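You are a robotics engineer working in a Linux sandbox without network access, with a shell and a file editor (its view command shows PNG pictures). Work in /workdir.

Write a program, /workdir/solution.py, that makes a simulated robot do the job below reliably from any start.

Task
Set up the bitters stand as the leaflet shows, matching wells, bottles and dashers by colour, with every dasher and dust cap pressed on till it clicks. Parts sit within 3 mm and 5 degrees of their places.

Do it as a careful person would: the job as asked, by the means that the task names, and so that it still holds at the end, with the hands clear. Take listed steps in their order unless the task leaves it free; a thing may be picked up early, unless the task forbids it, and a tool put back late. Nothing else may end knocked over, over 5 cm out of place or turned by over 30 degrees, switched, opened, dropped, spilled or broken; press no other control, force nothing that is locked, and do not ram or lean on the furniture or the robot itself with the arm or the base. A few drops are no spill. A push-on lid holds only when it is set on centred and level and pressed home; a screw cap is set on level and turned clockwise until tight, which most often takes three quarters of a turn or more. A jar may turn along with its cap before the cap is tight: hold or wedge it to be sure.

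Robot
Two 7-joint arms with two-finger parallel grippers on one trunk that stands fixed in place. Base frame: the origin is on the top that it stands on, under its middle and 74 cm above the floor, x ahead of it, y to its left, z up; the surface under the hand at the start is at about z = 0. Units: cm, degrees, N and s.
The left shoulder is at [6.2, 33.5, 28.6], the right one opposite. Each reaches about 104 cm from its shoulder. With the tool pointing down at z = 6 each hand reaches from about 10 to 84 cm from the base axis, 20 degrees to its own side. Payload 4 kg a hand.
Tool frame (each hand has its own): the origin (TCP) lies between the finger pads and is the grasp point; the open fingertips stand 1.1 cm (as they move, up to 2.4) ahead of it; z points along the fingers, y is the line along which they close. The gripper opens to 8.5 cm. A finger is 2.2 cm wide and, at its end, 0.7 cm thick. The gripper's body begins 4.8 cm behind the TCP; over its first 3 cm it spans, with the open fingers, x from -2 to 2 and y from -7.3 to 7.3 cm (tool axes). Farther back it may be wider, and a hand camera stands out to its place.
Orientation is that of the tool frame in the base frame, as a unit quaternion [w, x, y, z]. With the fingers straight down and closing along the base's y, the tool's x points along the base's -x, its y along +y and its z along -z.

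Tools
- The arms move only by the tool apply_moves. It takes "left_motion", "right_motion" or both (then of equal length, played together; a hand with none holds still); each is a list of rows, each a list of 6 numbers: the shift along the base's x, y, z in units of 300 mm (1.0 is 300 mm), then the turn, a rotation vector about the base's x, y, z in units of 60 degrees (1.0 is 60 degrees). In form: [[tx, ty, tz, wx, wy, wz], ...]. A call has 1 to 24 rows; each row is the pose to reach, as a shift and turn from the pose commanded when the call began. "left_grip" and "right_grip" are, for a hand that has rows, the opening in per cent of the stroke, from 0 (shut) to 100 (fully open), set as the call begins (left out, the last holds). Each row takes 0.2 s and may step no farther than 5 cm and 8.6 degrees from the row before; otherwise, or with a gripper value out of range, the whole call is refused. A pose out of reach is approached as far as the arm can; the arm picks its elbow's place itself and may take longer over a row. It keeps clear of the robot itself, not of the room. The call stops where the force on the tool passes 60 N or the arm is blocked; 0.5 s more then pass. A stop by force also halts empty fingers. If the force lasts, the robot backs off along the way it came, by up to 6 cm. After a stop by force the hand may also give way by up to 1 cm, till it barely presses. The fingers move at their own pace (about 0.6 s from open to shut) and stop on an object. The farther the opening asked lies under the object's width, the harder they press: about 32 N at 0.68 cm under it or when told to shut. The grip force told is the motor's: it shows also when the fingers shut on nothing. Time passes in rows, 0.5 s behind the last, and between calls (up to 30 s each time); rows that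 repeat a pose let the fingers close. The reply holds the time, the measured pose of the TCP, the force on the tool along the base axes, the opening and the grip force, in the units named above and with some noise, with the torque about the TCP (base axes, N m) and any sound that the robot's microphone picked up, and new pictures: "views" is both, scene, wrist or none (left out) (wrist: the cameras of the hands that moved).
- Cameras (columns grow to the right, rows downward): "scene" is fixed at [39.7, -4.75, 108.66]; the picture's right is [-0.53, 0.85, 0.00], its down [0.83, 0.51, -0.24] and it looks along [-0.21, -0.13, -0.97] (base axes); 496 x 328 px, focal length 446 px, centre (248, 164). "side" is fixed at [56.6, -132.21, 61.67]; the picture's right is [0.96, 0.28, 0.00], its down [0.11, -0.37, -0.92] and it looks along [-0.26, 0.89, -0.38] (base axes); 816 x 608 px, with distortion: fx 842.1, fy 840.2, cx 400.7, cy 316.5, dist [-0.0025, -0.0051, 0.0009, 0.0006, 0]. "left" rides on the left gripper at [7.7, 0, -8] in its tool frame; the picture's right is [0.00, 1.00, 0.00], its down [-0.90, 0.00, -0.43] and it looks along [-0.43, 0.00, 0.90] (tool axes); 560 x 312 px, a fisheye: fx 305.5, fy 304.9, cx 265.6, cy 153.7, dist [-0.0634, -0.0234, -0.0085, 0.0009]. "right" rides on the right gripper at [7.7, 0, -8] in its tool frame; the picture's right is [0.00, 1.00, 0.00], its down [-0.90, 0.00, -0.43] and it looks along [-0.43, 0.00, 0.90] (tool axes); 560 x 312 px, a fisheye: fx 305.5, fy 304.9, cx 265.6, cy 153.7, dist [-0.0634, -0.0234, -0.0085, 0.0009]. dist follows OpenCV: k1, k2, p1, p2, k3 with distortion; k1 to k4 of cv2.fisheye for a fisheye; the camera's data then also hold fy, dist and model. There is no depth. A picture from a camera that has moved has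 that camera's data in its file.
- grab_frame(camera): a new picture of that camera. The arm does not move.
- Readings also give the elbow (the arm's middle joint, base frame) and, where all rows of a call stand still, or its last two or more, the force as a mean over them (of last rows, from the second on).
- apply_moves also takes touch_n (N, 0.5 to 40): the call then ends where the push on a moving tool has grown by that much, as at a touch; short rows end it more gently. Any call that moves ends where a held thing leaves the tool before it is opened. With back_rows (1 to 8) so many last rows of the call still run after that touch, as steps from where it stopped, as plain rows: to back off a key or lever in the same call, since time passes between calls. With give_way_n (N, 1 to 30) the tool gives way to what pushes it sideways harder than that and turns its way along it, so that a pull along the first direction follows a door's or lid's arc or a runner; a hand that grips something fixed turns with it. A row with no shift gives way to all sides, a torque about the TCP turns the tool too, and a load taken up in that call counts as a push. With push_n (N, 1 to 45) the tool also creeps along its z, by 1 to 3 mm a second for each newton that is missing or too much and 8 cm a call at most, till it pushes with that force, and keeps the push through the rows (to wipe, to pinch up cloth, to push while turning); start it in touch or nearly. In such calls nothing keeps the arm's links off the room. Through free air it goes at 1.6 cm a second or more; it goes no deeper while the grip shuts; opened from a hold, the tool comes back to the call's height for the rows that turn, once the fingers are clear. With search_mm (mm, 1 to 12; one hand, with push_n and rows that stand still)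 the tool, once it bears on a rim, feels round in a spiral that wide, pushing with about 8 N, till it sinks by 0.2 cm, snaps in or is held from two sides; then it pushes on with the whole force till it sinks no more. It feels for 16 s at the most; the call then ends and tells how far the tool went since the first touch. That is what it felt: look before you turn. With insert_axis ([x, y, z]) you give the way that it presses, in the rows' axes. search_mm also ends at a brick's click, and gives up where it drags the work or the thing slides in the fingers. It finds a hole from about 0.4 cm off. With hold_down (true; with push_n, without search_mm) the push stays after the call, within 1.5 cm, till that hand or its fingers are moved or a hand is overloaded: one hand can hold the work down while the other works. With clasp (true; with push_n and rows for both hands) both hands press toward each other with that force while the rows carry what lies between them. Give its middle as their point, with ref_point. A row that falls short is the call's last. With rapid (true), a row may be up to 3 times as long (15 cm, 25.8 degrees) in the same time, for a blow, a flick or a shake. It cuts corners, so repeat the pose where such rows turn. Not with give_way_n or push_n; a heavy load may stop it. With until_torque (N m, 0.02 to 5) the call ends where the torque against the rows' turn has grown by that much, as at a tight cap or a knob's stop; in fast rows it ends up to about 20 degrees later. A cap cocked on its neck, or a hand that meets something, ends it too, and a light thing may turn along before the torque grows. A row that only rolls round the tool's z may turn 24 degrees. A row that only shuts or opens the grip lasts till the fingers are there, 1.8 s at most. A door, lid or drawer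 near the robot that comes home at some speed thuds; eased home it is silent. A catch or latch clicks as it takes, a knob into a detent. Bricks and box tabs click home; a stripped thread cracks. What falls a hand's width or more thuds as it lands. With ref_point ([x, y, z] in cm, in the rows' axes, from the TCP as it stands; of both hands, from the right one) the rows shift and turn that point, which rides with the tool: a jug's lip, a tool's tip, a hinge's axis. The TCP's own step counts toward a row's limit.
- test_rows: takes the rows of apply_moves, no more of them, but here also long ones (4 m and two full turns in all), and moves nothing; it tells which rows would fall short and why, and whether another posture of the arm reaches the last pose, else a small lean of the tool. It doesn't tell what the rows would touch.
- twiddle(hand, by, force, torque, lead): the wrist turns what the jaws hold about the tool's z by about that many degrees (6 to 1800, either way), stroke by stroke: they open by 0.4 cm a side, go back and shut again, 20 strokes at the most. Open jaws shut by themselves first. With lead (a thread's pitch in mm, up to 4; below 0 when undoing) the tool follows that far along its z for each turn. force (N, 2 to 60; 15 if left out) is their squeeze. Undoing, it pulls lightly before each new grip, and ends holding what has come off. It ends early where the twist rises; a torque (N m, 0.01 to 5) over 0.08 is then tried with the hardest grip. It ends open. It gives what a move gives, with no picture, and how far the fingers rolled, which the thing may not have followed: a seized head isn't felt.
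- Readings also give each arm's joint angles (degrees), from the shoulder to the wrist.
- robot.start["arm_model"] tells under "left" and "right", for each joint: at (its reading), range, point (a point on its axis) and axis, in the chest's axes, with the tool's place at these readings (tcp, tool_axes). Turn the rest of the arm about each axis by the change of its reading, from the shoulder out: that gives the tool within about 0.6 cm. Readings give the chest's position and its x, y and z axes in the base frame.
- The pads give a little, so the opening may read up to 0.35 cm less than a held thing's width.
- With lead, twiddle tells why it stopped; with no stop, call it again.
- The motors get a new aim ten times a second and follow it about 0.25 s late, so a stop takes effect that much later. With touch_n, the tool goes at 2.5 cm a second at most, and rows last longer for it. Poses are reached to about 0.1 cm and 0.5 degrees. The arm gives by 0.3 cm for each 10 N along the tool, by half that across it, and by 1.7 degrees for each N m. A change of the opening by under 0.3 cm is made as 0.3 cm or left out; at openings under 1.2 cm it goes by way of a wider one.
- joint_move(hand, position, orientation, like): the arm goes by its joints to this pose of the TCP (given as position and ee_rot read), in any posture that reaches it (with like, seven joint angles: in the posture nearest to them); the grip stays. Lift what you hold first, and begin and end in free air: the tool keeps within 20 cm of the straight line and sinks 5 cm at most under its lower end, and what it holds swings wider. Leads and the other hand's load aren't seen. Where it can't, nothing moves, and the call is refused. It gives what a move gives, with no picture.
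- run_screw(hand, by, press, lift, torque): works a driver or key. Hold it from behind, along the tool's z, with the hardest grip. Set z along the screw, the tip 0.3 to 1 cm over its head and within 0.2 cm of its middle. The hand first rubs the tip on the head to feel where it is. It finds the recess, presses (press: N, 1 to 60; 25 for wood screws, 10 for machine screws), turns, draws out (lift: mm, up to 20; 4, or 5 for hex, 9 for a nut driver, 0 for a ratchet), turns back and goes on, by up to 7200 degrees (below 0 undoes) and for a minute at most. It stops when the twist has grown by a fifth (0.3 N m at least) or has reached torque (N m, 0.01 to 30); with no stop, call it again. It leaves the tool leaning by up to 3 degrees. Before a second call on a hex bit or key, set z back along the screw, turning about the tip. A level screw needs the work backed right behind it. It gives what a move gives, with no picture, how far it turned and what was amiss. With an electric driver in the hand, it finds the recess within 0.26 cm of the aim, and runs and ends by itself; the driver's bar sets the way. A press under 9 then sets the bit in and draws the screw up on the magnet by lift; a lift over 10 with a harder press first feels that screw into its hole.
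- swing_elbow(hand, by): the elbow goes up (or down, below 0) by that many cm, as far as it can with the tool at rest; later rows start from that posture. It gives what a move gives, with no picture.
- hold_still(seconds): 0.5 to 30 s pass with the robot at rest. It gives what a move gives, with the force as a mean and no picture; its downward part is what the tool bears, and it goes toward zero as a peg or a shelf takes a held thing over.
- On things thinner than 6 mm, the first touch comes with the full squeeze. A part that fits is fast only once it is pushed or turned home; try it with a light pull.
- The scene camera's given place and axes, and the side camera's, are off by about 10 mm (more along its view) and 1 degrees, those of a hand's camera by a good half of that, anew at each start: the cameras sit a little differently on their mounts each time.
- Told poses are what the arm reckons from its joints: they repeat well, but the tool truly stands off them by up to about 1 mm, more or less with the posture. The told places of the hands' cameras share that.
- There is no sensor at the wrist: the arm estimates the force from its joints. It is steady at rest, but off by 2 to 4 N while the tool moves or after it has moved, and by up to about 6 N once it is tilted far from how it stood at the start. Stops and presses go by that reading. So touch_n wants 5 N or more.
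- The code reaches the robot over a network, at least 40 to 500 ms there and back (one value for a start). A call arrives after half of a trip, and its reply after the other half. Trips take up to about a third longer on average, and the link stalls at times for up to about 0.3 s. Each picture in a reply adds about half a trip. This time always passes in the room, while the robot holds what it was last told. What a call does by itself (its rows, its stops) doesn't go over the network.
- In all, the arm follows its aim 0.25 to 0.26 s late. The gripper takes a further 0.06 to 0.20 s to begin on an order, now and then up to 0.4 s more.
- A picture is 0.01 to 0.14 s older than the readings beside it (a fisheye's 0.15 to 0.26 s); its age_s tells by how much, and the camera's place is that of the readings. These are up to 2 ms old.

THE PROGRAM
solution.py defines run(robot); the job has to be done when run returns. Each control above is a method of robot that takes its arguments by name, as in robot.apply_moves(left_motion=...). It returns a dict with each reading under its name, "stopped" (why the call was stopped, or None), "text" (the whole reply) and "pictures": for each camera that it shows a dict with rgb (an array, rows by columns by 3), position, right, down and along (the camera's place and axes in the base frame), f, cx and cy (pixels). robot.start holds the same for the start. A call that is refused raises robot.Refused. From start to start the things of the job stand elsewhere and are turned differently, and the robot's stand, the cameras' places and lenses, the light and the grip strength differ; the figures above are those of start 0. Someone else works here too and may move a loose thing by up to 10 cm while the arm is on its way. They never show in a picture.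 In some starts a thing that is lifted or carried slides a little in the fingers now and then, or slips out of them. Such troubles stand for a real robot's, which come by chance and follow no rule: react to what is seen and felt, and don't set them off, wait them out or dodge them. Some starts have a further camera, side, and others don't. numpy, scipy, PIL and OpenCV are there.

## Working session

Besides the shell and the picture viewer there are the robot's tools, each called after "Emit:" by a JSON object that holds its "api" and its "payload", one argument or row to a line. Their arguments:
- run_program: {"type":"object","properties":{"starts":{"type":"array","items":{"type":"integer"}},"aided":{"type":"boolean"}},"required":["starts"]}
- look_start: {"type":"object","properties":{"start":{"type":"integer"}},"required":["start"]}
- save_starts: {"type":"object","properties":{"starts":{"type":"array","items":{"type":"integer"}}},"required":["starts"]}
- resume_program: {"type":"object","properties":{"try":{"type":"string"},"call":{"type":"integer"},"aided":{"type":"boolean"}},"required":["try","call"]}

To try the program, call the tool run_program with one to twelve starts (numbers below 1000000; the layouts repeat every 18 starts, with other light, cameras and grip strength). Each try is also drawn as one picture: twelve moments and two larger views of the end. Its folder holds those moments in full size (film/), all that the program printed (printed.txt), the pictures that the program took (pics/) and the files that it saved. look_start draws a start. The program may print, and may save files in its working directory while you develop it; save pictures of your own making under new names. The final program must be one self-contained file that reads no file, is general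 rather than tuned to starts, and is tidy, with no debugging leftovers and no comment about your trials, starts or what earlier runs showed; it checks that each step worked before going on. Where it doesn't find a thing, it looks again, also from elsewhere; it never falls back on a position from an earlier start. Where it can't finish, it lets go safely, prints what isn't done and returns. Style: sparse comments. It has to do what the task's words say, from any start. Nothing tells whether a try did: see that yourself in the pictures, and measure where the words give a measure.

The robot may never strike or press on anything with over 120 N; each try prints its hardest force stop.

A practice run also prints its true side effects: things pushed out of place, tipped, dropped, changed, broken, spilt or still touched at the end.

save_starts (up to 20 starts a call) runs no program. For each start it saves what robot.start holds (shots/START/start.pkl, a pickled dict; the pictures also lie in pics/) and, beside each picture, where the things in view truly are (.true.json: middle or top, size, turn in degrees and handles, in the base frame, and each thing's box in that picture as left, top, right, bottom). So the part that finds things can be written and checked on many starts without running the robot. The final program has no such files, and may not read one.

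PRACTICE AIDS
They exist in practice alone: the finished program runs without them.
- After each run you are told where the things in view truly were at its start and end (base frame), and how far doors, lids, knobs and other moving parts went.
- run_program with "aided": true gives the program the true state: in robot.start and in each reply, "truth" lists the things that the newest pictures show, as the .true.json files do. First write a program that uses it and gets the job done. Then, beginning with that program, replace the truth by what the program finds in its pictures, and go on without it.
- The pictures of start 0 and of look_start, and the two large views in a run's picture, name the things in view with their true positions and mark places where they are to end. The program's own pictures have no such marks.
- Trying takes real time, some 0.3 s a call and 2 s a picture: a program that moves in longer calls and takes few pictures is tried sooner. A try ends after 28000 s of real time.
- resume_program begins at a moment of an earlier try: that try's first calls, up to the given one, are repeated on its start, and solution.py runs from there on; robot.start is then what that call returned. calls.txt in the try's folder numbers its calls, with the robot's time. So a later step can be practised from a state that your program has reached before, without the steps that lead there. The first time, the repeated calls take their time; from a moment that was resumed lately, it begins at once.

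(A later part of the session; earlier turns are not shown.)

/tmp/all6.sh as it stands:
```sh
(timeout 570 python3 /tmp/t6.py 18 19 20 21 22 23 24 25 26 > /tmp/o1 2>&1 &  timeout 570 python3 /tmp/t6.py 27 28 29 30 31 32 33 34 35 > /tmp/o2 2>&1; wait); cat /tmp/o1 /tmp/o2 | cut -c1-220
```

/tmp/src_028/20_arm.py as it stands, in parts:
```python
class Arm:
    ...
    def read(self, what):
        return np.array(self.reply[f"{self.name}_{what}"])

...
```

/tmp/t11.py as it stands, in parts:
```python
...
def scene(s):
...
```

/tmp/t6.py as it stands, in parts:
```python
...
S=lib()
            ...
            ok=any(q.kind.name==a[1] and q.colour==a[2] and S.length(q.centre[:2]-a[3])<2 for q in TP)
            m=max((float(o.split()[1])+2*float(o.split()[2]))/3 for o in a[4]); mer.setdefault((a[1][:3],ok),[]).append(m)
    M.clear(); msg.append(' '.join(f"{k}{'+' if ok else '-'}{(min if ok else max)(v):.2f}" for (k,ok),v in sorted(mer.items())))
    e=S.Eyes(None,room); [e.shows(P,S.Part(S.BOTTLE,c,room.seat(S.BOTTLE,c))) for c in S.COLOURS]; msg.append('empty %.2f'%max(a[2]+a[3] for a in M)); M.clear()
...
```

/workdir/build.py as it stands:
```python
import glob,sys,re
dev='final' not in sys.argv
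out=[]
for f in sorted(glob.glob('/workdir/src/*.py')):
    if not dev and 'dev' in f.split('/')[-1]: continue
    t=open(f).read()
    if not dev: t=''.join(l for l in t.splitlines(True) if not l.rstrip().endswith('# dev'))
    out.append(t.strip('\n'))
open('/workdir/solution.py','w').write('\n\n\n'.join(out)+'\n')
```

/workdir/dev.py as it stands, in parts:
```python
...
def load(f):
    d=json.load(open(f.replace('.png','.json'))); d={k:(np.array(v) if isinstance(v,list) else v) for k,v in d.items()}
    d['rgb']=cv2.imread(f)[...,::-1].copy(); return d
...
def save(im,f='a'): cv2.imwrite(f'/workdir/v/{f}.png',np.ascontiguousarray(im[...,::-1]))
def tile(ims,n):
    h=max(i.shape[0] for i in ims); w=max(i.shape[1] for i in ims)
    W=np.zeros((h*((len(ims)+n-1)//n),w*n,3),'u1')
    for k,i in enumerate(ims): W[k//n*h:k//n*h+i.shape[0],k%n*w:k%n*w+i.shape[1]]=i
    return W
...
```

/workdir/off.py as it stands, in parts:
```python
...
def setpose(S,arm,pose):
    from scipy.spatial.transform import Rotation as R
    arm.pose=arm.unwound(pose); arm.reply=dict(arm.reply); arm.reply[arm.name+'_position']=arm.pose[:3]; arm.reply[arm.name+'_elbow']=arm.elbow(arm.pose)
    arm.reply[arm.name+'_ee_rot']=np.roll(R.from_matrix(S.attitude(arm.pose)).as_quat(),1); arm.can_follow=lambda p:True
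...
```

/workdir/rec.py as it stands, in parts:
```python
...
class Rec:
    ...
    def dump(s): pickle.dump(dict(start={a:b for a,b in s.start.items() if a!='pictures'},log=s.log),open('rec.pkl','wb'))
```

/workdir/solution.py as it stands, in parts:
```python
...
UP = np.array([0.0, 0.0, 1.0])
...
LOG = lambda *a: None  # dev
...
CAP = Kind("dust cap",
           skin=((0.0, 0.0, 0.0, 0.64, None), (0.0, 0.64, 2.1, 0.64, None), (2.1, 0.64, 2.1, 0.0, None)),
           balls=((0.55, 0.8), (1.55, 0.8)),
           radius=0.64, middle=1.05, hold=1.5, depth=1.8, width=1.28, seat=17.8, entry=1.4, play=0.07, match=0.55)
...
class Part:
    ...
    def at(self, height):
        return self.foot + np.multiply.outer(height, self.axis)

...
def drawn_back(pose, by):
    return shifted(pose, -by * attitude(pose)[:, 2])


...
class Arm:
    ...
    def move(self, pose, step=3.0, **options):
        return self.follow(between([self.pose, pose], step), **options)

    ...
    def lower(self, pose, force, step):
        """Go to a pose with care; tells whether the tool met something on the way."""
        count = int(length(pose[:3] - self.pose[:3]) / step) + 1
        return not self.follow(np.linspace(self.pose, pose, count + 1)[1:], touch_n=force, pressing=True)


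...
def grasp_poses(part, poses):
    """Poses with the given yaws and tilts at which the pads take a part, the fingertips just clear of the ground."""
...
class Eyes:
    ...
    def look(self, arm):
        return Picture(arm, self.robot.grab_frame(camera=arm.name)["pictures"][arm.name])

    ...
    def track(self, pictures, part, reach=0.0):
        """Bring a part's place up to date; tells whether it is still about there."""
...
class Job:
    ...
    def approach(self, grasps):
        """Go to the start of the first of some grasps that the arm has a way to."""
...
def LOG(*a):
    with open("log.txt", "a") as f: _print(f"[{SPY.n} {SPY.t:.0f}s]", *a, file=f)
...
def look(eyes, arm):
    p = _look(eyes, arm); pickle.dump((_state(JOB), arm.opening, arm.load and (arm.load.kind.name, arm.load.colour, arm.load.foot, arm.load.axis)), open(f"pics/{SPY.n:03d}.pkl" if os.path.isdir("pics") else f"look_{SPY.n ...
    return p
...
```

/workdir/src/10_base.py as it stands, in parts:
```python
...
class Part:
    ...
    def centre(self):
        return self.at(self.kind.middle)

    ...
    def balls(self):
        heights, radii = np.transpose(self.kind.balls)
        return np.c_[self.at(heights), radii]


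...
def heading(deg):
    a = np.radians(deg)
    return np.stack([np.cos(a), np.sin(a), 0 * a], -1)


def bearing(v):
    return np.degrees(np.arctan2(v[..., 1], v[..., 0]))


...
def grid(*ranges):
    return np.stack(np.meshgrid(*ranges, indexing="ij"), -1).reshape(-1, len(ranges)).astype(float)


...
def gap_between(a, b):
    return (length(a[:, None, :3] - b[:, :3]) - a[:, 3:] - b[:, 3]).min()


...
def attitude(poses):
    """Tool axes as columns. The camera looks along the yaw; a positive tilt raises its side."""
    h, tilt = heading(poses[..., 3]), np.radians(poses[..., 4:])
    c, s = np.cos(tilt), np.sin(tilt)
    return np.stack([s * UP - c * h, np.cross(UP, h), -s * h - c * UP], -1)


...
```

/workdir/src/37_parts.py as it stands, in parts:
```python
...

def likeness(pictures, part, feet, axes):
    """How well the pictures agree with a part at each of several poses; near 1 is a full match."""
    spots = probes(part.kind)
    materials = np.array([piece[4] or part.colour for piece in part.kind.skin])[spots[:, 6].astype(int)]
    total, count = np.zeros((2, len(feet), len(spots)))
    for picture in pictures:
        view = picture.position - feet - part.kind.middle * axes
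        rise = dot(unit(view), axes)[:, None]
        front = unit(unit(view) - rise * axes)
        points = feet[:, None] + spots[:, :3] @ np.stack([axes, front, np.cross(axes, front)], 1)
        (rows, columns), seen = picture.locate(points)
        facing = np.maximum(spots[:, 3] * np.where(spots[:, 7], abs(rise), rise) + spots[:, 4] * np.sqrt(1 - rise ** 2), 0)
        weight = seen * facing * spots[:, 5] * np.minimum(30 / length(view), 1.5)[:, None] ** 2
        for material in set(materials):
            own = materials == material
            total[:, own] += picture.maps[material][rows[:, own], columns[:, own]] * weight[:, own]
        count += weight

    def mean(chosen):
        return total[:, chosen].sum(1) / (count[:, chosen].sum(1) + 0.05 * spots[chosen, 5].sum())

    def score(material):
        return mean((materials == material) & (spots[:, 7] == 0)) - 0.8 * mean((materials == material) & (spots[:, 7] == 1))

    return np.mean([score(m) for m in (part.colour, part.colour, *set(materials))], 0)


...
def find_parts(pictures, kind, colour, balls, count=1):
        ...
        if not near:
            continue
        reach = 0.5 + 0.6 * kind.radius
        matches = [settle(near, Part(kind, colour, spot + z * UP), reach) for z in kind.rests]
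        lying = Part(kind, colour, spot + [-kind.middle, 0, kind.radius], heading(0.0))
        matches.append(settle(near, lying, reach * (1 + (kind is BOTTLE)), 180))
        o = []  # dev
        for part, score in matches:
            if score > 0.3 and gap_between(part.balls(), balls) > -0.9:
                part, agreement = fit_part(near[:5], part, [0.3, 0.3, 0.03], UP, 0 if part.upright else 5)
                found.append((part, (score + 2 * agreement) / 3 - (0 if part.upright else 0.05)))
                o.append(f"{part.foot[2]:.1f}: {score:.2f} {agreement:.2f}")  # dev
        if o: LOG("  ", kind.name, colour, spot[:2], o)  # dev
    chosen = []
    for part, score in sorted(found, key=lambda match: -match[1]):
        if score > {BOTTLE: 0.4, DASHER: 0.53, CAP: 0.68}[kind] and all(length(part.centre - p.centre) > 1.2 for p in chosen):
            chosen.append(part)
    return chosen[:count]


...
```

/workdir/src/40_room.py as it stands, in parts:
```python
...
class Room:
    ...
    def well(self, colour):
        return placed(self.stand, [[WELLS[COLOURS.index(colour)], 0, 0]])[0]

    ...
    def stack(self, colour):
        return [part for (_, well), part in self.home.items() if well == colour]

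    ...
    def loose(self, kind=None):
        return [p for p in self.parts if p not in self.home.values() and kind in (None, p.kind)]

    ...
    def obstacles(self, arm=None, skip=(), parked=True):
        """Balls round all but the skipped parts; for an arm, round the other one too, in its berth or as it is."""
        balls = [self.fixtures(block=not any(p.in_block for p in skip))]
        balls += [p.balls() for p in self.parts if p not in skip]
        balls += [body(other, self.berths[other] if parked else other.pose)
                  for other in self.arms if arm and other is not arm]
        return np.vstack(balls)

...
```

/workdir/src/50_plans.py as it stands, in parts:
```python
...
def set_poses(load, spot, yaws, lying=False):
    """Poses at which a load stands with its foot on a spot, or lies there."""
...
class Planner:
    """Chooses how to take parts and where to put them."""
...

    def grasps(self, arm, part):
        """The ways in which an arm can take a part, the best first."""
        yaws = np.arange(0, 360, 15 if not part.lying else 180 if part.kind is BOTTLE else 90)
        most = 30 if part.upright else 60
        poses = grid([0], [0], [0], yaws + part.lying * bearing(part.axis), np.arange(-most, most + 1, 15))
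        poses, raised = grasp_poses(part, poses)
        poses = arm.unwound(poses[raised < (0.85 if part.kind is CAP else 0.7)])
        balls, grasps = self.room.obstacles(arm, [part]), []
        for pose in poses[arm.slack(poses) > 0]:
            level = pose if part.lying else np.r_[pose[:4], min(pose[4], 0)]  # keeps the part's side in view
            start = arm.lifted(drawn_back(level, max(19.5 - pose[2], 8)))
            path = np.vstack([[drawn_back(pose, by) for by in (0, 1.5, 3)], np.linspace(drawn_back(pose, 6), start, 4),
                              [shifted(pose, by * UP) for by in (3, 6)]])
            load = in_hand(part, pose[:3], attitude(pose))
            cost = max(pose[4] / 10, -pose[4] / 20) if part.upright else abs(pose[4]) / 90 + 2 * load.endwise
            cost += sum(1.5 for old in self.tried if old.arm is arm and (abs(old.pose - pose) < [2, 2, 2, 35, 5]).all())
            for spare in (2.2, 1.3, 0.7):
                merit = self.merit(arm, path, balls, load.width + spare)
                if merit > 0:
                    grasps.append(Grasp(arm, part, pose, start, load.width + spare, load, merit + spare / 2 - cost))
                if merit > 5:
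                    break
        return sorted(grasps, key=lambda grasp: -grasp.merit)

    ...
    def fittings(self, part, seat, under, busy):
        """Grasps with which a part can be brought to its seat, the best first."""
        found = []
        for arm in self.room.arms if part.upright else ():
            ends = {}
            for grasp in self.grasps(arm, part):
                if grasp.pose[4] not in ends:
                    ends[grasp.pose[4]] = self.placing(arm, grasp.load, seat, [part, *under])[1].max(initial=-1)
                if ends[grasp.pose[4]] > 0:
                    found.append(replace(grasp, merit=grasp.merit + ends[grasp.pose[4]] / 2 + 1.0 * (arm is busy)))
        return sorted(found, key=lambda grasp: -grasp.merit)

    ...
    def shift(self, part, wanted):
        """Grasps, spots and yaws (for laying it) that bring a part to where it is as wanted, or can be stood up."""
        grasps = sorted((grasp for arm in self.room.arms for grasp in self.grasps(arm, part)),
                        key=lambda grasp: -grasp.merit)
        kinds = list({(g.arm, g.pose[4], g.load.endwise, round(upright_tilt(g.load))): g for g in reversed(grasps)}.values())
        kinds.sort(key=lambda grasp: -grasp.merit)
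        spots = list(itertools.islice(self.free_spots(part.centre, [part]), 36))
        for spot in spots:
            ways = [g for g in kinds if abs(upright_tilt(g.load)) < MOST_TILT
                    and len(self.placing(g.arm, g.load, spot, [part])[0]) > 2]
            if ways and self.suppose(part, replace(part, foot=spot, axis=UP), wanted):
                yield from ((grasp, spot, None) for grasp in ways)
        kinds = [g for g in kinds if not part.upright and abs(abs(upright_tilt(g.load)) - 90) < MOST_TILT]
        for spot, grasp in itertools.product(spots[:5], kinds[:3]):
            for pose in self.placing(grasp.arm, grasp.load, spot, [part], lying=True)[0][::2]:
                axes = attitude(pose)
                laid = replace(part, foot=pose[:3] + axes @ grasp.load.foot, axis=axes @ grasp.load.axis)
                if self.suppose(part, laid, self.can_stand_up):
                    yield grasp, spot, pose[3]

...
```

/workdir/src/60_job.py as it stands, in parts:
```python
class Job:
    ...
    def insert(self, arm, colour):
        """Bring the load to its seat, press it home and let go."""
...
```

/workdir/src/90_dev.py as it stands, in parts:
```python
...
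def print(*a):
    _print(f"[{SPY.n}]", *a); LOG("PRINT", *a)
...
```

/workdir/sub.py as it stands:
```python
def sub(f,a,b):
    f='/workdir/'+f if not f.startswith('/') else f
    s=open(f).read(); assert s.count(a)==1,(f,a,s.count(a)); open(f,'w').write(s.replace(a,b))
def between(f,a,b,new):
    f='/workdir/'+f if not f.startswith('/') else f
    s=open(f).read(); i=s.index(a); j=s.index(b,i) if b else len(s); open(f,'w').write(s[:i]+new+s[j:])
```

View /workdir/v/a.png

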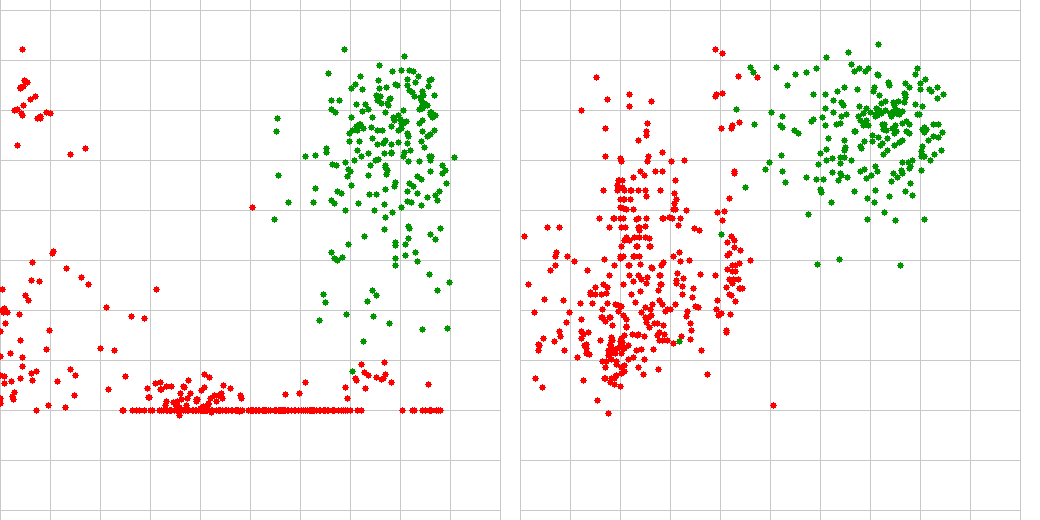

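```bash
cd /workdir && cat > /tmp/e3.py <<'E'
from sub import *
f='src/37_parts.py'
sub(f,'''def likeness(pictures, part, feet, axes):
    """How well the pictures agree with a part at each of several poses; near 1 is a full match."""''','''def likeness(pictures, part, feet, axes, pool=np.mean):
    """How well the pictures show a part's materials at each of several poses; near 1 is a full match."""''')
sub(f,"return np.mean([score(m) for m in","return pool([score(m) for m in")
sub(f,'''            if score > 0.3 and gap_between(part.balls(), balls) > -0.9:
''','''            weakest = likeness(near, part, part.foot[None], part.axis[None], np.min)[0]
            if score > 0.3 and weakest > 0.13 and gap_between(part.balls(), balls) > -0.9:
''')
sub(f,'''{agreement:.2f}")  # dev''','''{agreement:.2f} {weakest:.2f}")  # dev''')
sub(f,"CAP: 0.68}","CAP: 0.66}")
E
./py /tmp/e3.py; python3 - <<'E'
s=open('/tmp/t6.py').read()
s=s.replace("mer.setdefault((a[1][:3],ok),[]).append(m)","mer.setdefault((a[1][:3],ok),[]).append(m); ok and mer.setdefault((a[1][:3]+'W',ok),[]).append(max(float(o.split()[3]) for o in a[4]))")
open('/tmp/t6.py','w').write(s)
E
time bash /tmp/all6.sh
```

```text
18 t 22 12 12 block [ 0.1 -0.  -1. ]; yellow dasher z 0.59 for 0.0; yellow dasher [ 40.1 -47.6   0. ] err 0.60 0; bot+0.72 botW+0.86 das-0.68 das+0.77 dasW+0.28 dus-0.44 dus+0.80 dusW+0.57; empty -0.01
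19 t 19 12 12 block [0.2 0.2 0. ]; bot+0.57 botW+0.46 das-0.62 das+0.76 dasW+0.47 dus-0.56 dus+0.81 dusW+0.55; empty -0.01
20 t 23 12 12 block [0.1 0.2 0. ]; bot+0.70 botW+0.77 das+0.73 dasW+0.36 dus-0.60 dus+0.88 dusW+0.71; empty 0.00
21 t 20 12 12 block [0.1 0.2 0. ]; bot+0.61 botW+0.62 das-0.44 das+0.71 dasW+0.64 dus-0.58 dus+0.85 dusW+0.72; empty -0.04
22 t 22 12 12 block [0.1 0.1 0. ]; bot+0.68 botW+0.74 das-0.45 das+0.66 dasW+0.35 dus-0.54 dus+0.79 dusW+0.73; empty -0.03
23 t 19 12 12 block [0.1 0.1 0. ]; bot+0.77 botW+0.73 das+0.77 dasW+0.48 dus-0.58 dus+0.91 dusW+0.77; empty -0.05
24 t 18 12 12 block [0.1 0.2 0. ]; bot+0.56 botW+0.37 das+0.70 dasW+0.34 dus-0.55 dus+0.74 dusW+0.69; empty -0.02
25 t 14 12 12 block [0.1 0.1 0. ]; bot+0.70 botW+0.73 das-0.28 das+0.68 dasW+0.53 dus-0.58 dus+0.82 dusW+0.67; empty -0.02
26 t 20 12 12 block [ 0.1 -0.   1. ]; bot+0.69 botW+0.62 das+0.65 dasW+0.60 dus-0.53 dus+0.86 dusW+0.69; empty -0.01
27 t 23 12 12 block [0.1 0.2 0. ]; bot+0.62 botW+0.70 das+0.72 dasW+0.42 dus-0.57 dus+0.78 dusW+0.63; empty -0.07
28 t 22 12 12 block [0.  0.1 0. ]; red dasher z 0.04 for 0.6; red dasher [50.2 -5.4  0.6] err 0.68 0; bot+0.64 botW+0.75 das+0.59 dasW+0.48 dus-0.56 dus+0.67 dusW+0.68; empty 0.00
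29 t 21 12 12 block [-0.1  0.1 -1. ]; black dust cap [ 42.3 -42.6   0. ] err 0.40 0; bot+0.71 botW+0.66 das-0.48 das+0.67 dasW+0.38 dus-0.47 dus+0.81 dusW+0.66; empty 0.00
30 t 22 12 12 block [0.2 0.1 0. ]; bot+0.63 botW+0.76 das-0.41 das+0.70 dasW+0.60 dus-0.43 dus+0.75 dusW+0.56; empty -0.03
31 t 24 12 12 block [0.2 0.1 0. ]; bot+0.72 botW+0.66 das-0.56 das+0.77 dasW+0.31 dus-0.57 dus+0.90 dusW+0.71; empty -0.03
32 t 22 12 12 block [0.4 0.3 0. ]; bot+0.73 botW+0.75 das-0.66 das+0.70 dasW+0.50 dus-0.60 dus+0.82 dusW+0.73; empty -0.05
33 t 23 12 12 block [0.2 0.1 0. ]; bot+0.66 botW+0.79 das-0.51 das+0.74 dasW+0.54 dus-0.56 dus+0.82 dusW+0.67; empty 0.01
34 t 22 12 12 block [0.1 0.1 0. ]; bot+0.67 botW+0.76 das-0.36 das+0.70 dasW+0.22 dus-0.50 dus+0.71 dusW+0.55; empty -0.01
35 t 21 12 12 block [ 0.3  0.3 -1. ]; bot+0.67 botW+0.62 das-0.31 das+0.68 dasW+0.57 dus-0.54 dus+0.71 dusW+0.52; empty -0.08
real	3m23.632s
user	6m17.236s
sys	0m2.975s
```

```bash
cd /workdir && sed -i 's/    M.clear(); msg.append/    if len(starts)<5: [print(a[1:]) for a in M if a[1:2]==("dasher",)]; print([(str(q),q.foot) for q in TP if q.kind is S.DASHER])\n    M.clear(); msg.append/' /tmp/t6.py; (./py /tmp/t6.py 18 19 > /tmp/o1 & ./py /tmp/t6.py 32 31 > /tmp/o2; wait); cat /tmp/o1 /tmp/o2 | cut -c1-260
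```

```text
('dasher', 'red', array([ 32.4, -21.6]), ['-0.0: 0.79 0.76 0.57', '0.5: 0.74 0.39 0.53', '1.3: 0.67 0.34 0.23'])
('dasher', 'red', array([ 34. , -30.4]), ['0.6: 0.30 0.87 0.18'])
('dasher', 'green', array([ 20. , -18.4]), ['0.0: 0.85 0.83 0.69', '0.5: 0.78 0.47 0.63', '1.3: 0.60 0.37 0.17'])
('dasher', 'green', array([23.6, -5.6]), ['0.6: 0.50 0.21 0.50'])
('dasher', 'yellow', array([ 40. , -47.6]), ['0.0: 0.75 0.86 0.28', '0.6: 0.73 0.87 0.27', '1.4: 0.68 0.31 0.18'])
('dasher', 'purple', array([ 32.8, -29.6]), ['0.1: 0.66 0.58 0.65', '0.6: 0.80 0.89 0.80', '1.3: 0.47 0.31 0.19'])
('dasher', 'red', array([ 15.2, -15.6]), ['0.1: 0.58 0.49 0.46', '0.6: 0.73 0.89 0.50'])
('dasher', 'red', array([16. , -8.8]), ['0.0: 0.31 0.60 0.18', '0.6: 0.32 0.83 0.18'])
('dasher', 'green', array([10. ,  5.6]), ['0.0: 0.83 0.82 0.59', '0.5: 0.75 0.58 0.51', '1.4: 0.64 0.44 0.20'])
('dasher', 'yellow', array([ 16.8, -28.8]), ['0.6: 0.47 0.37 0.19', '1.3: 0.76 0.67 0.55'])
('dasher', 'purple', array([15.6, -9.6]), ['0.0: 0.61 0.59 0.59', '0.6: 0.79 0.86 0.75', '1.4: 0.51 0.30 0.18'])Traceback (most recent call last):
  File "/tmp/t6.py", line 37, in <module>
    if len(starts)<5: [print(a[1:]) for a in M if a[1:2]==("dasher",)]; print([(str(q),q.foot) for q in TP if q.kind is S.DASHER])
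                                                  ^^^^^^^^^^^^^^^^^^^
ValueError: The truth value of an array with more than one element is ambiguous. Use a.any() or a.all()
Traceback (most recent call last):
  File "/tmp/t6.py", line 37, in <module>
    if len(starts)<5: [print(a[1:]) for a in M if a[1:2]==("dasher",)]; print([(str(q),q.foot) for q in TP if q.kind is S.DASHER])
                                                  ^^^^^^^^^^^^^^^^^^^
ValueError: The truth value of an array with more than one element is ambiguous. Use a.any() or a.all()
```

```bash
cd /workdir && sed -i 's/if a\[1:2\]==("dasher",)\]/if a[0]=="  "]/' /tmp/t6.py && ./py -c "
from sub import *
sub('src/37_parts.py','if score > 0.3 and weakest > 0.13 and gap','if min(score, 5 * score * weakest) > 0.3 and gap')
" && sed -i 's/if min(score, 5 \* score \* weakest) > 0.3 and gap/if score > 0 and score * weakest > 0.085 and gap/' src/37_parts.py && cat > /tmp/m1.py <<'E'
# Monte Carlo: parts moved or dropped to random places; can the planner cope?
import sys; sys.path.insert(0,'/tmp')
from t11 import *
rng=np.random.default_rng(int(sys.argv[2])); mode=sys.argv[1]
def solve(room,pl,part,c,busy):
    seat=room.seat(part.kind,c); under=room.stack(c); out=[]
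    for _ in range(4):
        if pl.fittings(part,seat,under,busy): return out
        w=next(pl.shift(part,lambda p:pl.fittings(p,seat,under,busy)),None)
        if w is None: return out+['STUCK' if any(pl.grasps(a,part) for a in room.arms) else 'NOGRASP']
        gr,spot,yaw=w; out.append(f'[{gr.arm.name[0]}{gr.pose[4]:.0f}{"E" if gr.load.endwise else ""} {"lie" if yaw else "up"}]'); pl.tried.append(gr)
        if yaw is None: part.foot,part.axis=spot,S.UP
        else:
            pose=S.set_poses(gr.load,spot,yaw,True)[0]; ax=S.attitude(pose); part.foot,part.axis=pose[:3]+ax@gr.load.foot,ax@gr.load.axis
    return out+['LOOP']
for s in map(int,sys.argv[3:]):
    room,arms=scene(s); busy=arms[1]; t0=time.time(); n=0; res=[]; bad=[]
    for a in arms: setpose(S,a,room.berths[a])
    table=S.spatial.KDTree(room.bare[:,:2])
    for kind in S.KINDS:
        for c in S.COLOURS:
            part=[p for p in room.loose(kind) if p.colour in (c,'black')][0]; f0,a0=part.foot.copy(),part.axis.copy()
            for k in range(2):
              for _ in range(50):
                if mode=='move':
                    part.foot=f0+rng.uniform(6,10)*S.heading(rng.uniform(0,360)); part.axis=a0
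                    if part.upright: part.foot[2]=0
                else:
                    t=rng.uniform(); part.axis=S.heading(rng.uniform(0,360)); part.foot=(t*f0+(1-t)*room.well(c))*[1,1,0]+rng.normal(0,6,3)*[1,1,0]+kind.radius*S.UP-kind.middle*part.axis
                if S.gap_between(part.balls(),room.obstacles(skip=[part]))>(.5 if mode=='move' else -.2) and table.query(part.centre[:2])[0]<7: break
              else: continue
              desc=f'{part.kind.name[:3]} {part.centre[:2].round(0)} {"lying %.0f"%S.bearing(part.axis) if part.lying else ""} gap {S.gap_between(part.balls(),room.obstacles(skip=[part])):.1f}'
              keep=(part.foot.copy(),part.axis.copy())
              o=solve(room,S.Planner(room),part,c,busy); n+=1; res.append(len(o))
              if o and o[-1] in('STUCK','NOGRASP','LOOP'):
                  bad.append(desc+' '+' '.join(o)); part.foot,part.axis=keep
                  pickle.dump((s,[(p.kind.name,p.colour,p.foot,p.axis,next((cc for (kk,cc),q in room.home.items() if q is p),None),p is part) for p in room.parts],c),open(f'/tmp/mc/{mode}_{s}_{n}.pkl','wb')); bad[-1]=f'#{n} '+bad[-1]
            part.foot,part.axis=room.seat(kind,c),S.UP; room.home[kind,c]=part
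    print(s,'t%.0f'%(time.time()-t0),n,np.bincount(res),*('\n     '+b for b in bad),flush=True)
E
mkdir -p /tmp/mc; (timeout 1700 ./py /tmp/m1.py move 1 18 19 20 21 22 23 24 25 26 > /tmp/o1 2>&1 & timeout 1700 ./py /tmp/m1.py move 1 27 28 29 30 31 32 33 34 35 > /tmp/o2 2>&1; wait); cat /tmp/o1 /tmp/o2
```

```text
18 t24 24 [24]
19 t27 24 [23  1] 
     #14 das [  2. -28.]  gap 0.6 NOGRASP
20 t25 24 [23  1] 
     #13 das [ 13. -41.]  gap 2.9 NOGRASP
21 t28 24 [22  2]
22 t36 24 [23  1] 
     #19 dus [ 53. -16.]  gap 1.1 NOGRASP
23 t28 24 [24]
24 t27 24 [24]
25 t32 24 [22  1  1] 
     #13 das [ 22. -31.] lying 173 gap 1.1 STUCK
26 t31 24 [22  2]
27 t24 24 [24]
28 t27 24 [22  2]
29 t20 24 [24]
30 t32 24 [19  2  3] 
     #10 das [ 33. -35.] lying -2 gap 1.7 NOGRASP 
     #21 dus [ 53. -41.]  gap 2.7 NOGRASP
31 t26 24 [24]
32 t31 24 [22  0  2]
33 t24 24 [24]
34 t24 24 [23  1] 
     #13 das [ 12. -37.]  gap 1.0 NOGRASP
35 t42 24 [20  0  4]
```

```bash
cd /workdir && cat > /tmp/e4.py <<'E'
from sub import *
f='src/50_plans.py'
sub(f,'''    def grasps(self, arm, part):
''','''    def grasps(self, arm, part, most_tilt=60):
''')
sub(f,'''        most = 30 if part.upright else 60
        poses = grid([0], [0], [0], yaws + part.lying * bearing(part.axis), np.arange(-most, most + 1, 15))
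''','''        poses = grid([0], [0], [0], yaws + part.lying * bearing(part.axis), np.arange(-most_tilt, most_tilt + 1, 15))
''')
sub(f,'''            for grasp in self.grasps(arm, part):
                if grasp.pose[4] not in ends:''','''            for grasp in self.grasps(arm, part, 30):
                if grasp.pose[4] not in ends:''')
E
./py /tmp/e4.py; cat > /tmp/m2.py <<'E'
import sys; sys.path.insert(0,'/tmp')
from t11 import *
src=open('/tmp/m1.py').read(); exec(src[src.index('def solve'):src.index('for s in map')])
ims=[]; cache={}
for f in sys.argv[1:]:
    s,parts,c=pickle.load(open(f if '/' in f else f'/tmp/mc/{f}.pkl','rb'))
    if s not in cache: cache[s]=scene(s)
    room,arms=cache[s]; K={k.name:k for k in S.KINDS}; room.parts=[]; room.home={}
    for a in arms: setpose(S,a,room.berths[a])
    for kind,colour,foot,axis,well,me in parts:
        room.parts.append(S.Part(K[kind],colour,foot,axis))
        if well: room.home[K[kind],well]=room.parts[-1]
        if me: part=room.parts[-1]
    ctr=part.centre.copy(); im=np.zeros((280,280,3),'u1')
    def px(p): return (int(140-(p[1]-ctr[1])*6),int(140-(p[0]-ctr[0])*6))
    for b in room.obstacles(skip=[part]):
        if b[2]<30: cv2.circle(im,px(b),int(b[3]*6),(int(min(255,70+b[2]*12)),)*3,1)
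    for b in part.balls(): cv2.circle(im,px(b),int(b[3]*6),(255,80,0),-1)
    n,d=room.wall; q=ctr+n*(d-ctr@n); t=np.cross(S.UP,n)*50; cv2.line(im,px(q-t),px(q+t),(0,200,255),1)
    o=solve(room,S.Planner(room),part,c,arms[1]); print(os.path.basename(f),part,ctr,o,flush=True)
    cv2.putText(im,os.path.basename(f)[:12],(3,12),0,.45,(255,255,0))
    if o and o[-1] in('STUCK','NOGRASP','LOOP'): ims.append(im)
if ims: save(tile(ims,5))
E
./py /tmp/m2.py /tmp/mc/move*.pkl
```

```text
move_19_14.pkl yellow dasher [  1.71 -27.79   1.95] ['[r-45 up]']
move_20_13.pkl yellow dasher [ 12.65 -40.67   1.95] ['[r-45 up]']
move_22_19.pkl black dust cap [ 53.   -16.13   1.05] ['NOGRASP']
move_25_13.pkl yellow dasher [ 21.66 -30.71   1.3 ] ['STUCK']
move_30_10.pkl red dasher [ 32.83 -34.83   1.4 ] ['NOGRASP']
move_30_21.pkl black dust cap [ 52.88 -40.92   1.05] ['NOGRASP']
move_34_13.pkl yellow dasher [ 12.3  -37.3    1.95] ['[r-45 up]']
```

View /workdir/v/a.png

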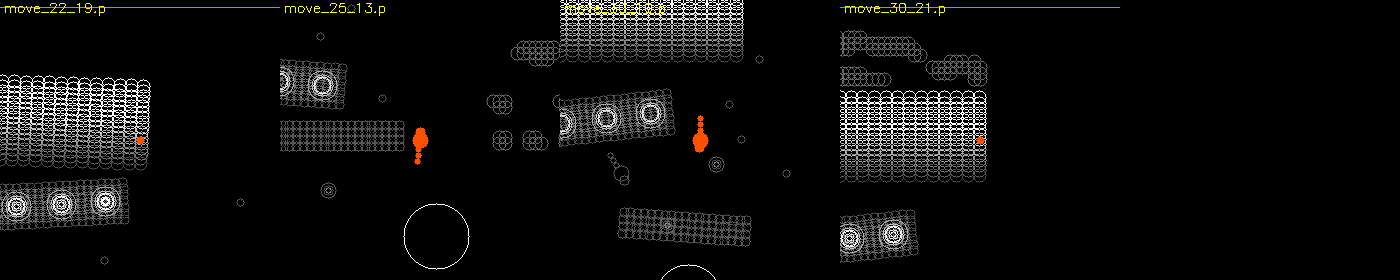

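```bash
cd /workdir && sed -i 's/itertools.product(spots\[:5\], kinds\[:3\])/itertools.product(spots[:16], kinds[:3])/' src/50_plans.py && time ./py /tmp/m2.py move_25_13; python3 - <<'E'
s=open('/tmp/m1.py').read()
s=s.replace("and table.query(part.centre[:2])[0]<7: break","and table.query(part.centre[:2])[0]<7 and not (abs((part.centre-room.leaflet*[1,1,0])@S.heading(room.leaflet[2]))<22 and (part.centre-room.leaflet*[1,1,0])@S.heading(room.leaflet[2]+90)>-10): break")
open('/tmp/m1.py','w').write(s)
E
(timeout 2400 ./py /tmp/m1.py drop 1 18 19 20 21 22 23 24 25 26 > /tmp/o1 2>&1 & timeout 2400 ./py /tmp/m1.py drop 1 27 28 29 30 31 32 33 34 35 > /tmp/o2 2>&1; wait); cat /tmp/o1 /tmp/o2
```

```text
move_25_13 yellow dasher [ 21.66 -30.71   1.3 ] ['[l15E lie]', '[r-45 up]']
Still running in the background as job /tmp/bash_jobs.1000/6ce05f6ca4bf (pid 5772).
real	0m6.927s
user	0m7.016s
sys	0m0.178s
```

```bash
cd /workdir && mkdir -p scen && cat > scen/flip.py <<'E'
def assemble(job):
    room = job.room
    caps = sorted(room.loose(CAP), key=lambda p: -max([g.merit for a in job.arms for g in job.planner.grasps(a, p, 30)] + [0]))
    part = caps[0]; others = caps[1:]
    part.foot, part.axis = part.at(2.1), -UP
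    for _ in range(4):
        if part.upright: break
        if not job.shift(part, lambda moved: any(job.planner.grasps(a, moved, 30) for a in job.arms)): print("no shift"); return
        part = next(p for p in room.loose(CAP) if p not in others); LOG("now", part.foot, part.axis)
    for tilt in (0, -15, -30, 0):
        G = sorted((g for a in job.arms for g in job.planner.grasps(a, part, 30) if g.pose[4] == tilt), key=lambda g: -g.merit - (g.arm is job.busy))
        if not G: continue
        g = job.approach(G); arm = g.arm
        job.eyes.track([job.eyes.look(arm)], part, 0.9)
        aim = grasp_poses(part, g.pose)[0]
        arm.move(drawn_back(aim, 4)); job.eyes.look(arm); arm.lower(aim, 9, 0.45)
        job.eyes.track([job.eyes.look(arm)], part); LOG("SAMPLE")
        arm.move(drawn_back(aim, 5))
Job.assemble = assemble
E
cp scen/flip.py src/95_dev_scenario.py && python3 build.py && python3 -c "import ast;ast.parse(open('solution.py').read())"; cat /tmp/o1 /tmp/o2
```

```text
18 t147 24 [ 0  9 15] 
     #2 bot [ 6. -6.] lying -166 gap -0.1 NOGRASP 
     #3 bot [13. 11.] lying -147 gap 2.5 NOGRASP 
     #7 bot [15. -5.] lying -30 gap 1.9 NOGRASP 
     #16 das [ 36. -26.] lying 95 gap 0.3 NOGRASP
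19 t88 24 [ 0  8 16] 
     #1 bot [23. 13.] lying 50 gap 0.0 NOGRASP 
     #8 bot [31. 24.] lying -13 gap 2.4 NOGRASP 
     #9 das [ 22. -13.] lying -35 gap 0.3 NOGRASP 
     #10 das [47. -2.] lying -91 gap 1.4 NOGRASP 
     #14 das [  6. -24.] lying -3 gap 3.0 NOGRASP 
     #18 dus [36. -3.] lying 77 gap 0.2 NOGRASP
20 t108 24 [ 0  9 15] 
     #2 bot [ 31. -10.] lying -151 gap 0.2 NOGRASP 
     #4 bot [ 31. -13.] lying 157 gap 0.2 NOGRASP 
     #21 dus [ 40. -10.] lying -58 gap 0.2 NOGRASP 
     #23 dus [42. 14.] lying -70 gap 0.1 NOGRASP
21 t93 24 [ 0 12 12] 
     #20 dus [ 27. -12.] lying 109 gap -0.0 NOGRASP 
     #22 dus [40. -5.] lying -91 gap 2.7 NOGRASP
22 t85 24 [ 0 11 13] 
     #19 dus [ 38. -14.] lying -114 gap 0.1 NOGRASP 
     #21 dus [43. -1.] lying -149 gap -0.2 NOGRASP 
     #22 dus [37. -9.] lying -123 gap 0.9 NOGRASP
27 t100 24 [ 0 12 12] 
     #21 dus [49. -3.] lying -142 gap 0.0 NOGRASP
28 t74 24 [ 0 12 12] 
     #8 bot [23. -0.] lying 98 gap 2.2 NOGRASP 
     #18 dus [40. -0.] lying -64 gap 1.0 NOGRASP 
     #20 dus [60. -4.] lying 81 gap 0.4 NOGRASP
29 t96 24 [ 0 12 12] 
     #5 bot [15. 26.] lying 103 gap -0.0 NOGRASP 
     #8 bot [30.  8.] lying -106 gap 0.3 NOGRASP 
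     #19 dus [ 35. -10.] lying -118 gap 0.2 NOGRASP 
     #22 dus [ 31. -16.] lying 72 gap -0.2 NOGRASP
30 t104 24 [ 0  9 15] 
     #18 dus [34. -9.] lying -136 gap 0.0 NOGRASP 
     #19 dus [35. -8.] lying 109 gap 0.3 NOGRASP
31 t90 24 [ 0 11 13] 
     #1 bot [23. 38.] lying 163 gap -0.1 NOGRASP 
     #21 dus [36. -2.] lying 110 gap 0.3 NOGRASP
32 t100 24 [ 0 13 11] 
     #2 bot [11. 12.] lying -123 gap -0.1 NOGRASP 
     #4 bot [20. 31.] lying 38 gap 2.9 NOGRASP 
     #5 bot [19. 27.] lying 163 gap -0.1 NOGRASP 
     #13 das [23. -2.] lying -145 gap 0.2 NOGRASP 
     #18 dus [26.  3.] lying 138 gap 0.5 NOGRASP 
     #23 dus [32.  5.] lying -25 gap 0.3 NOGRASP
```

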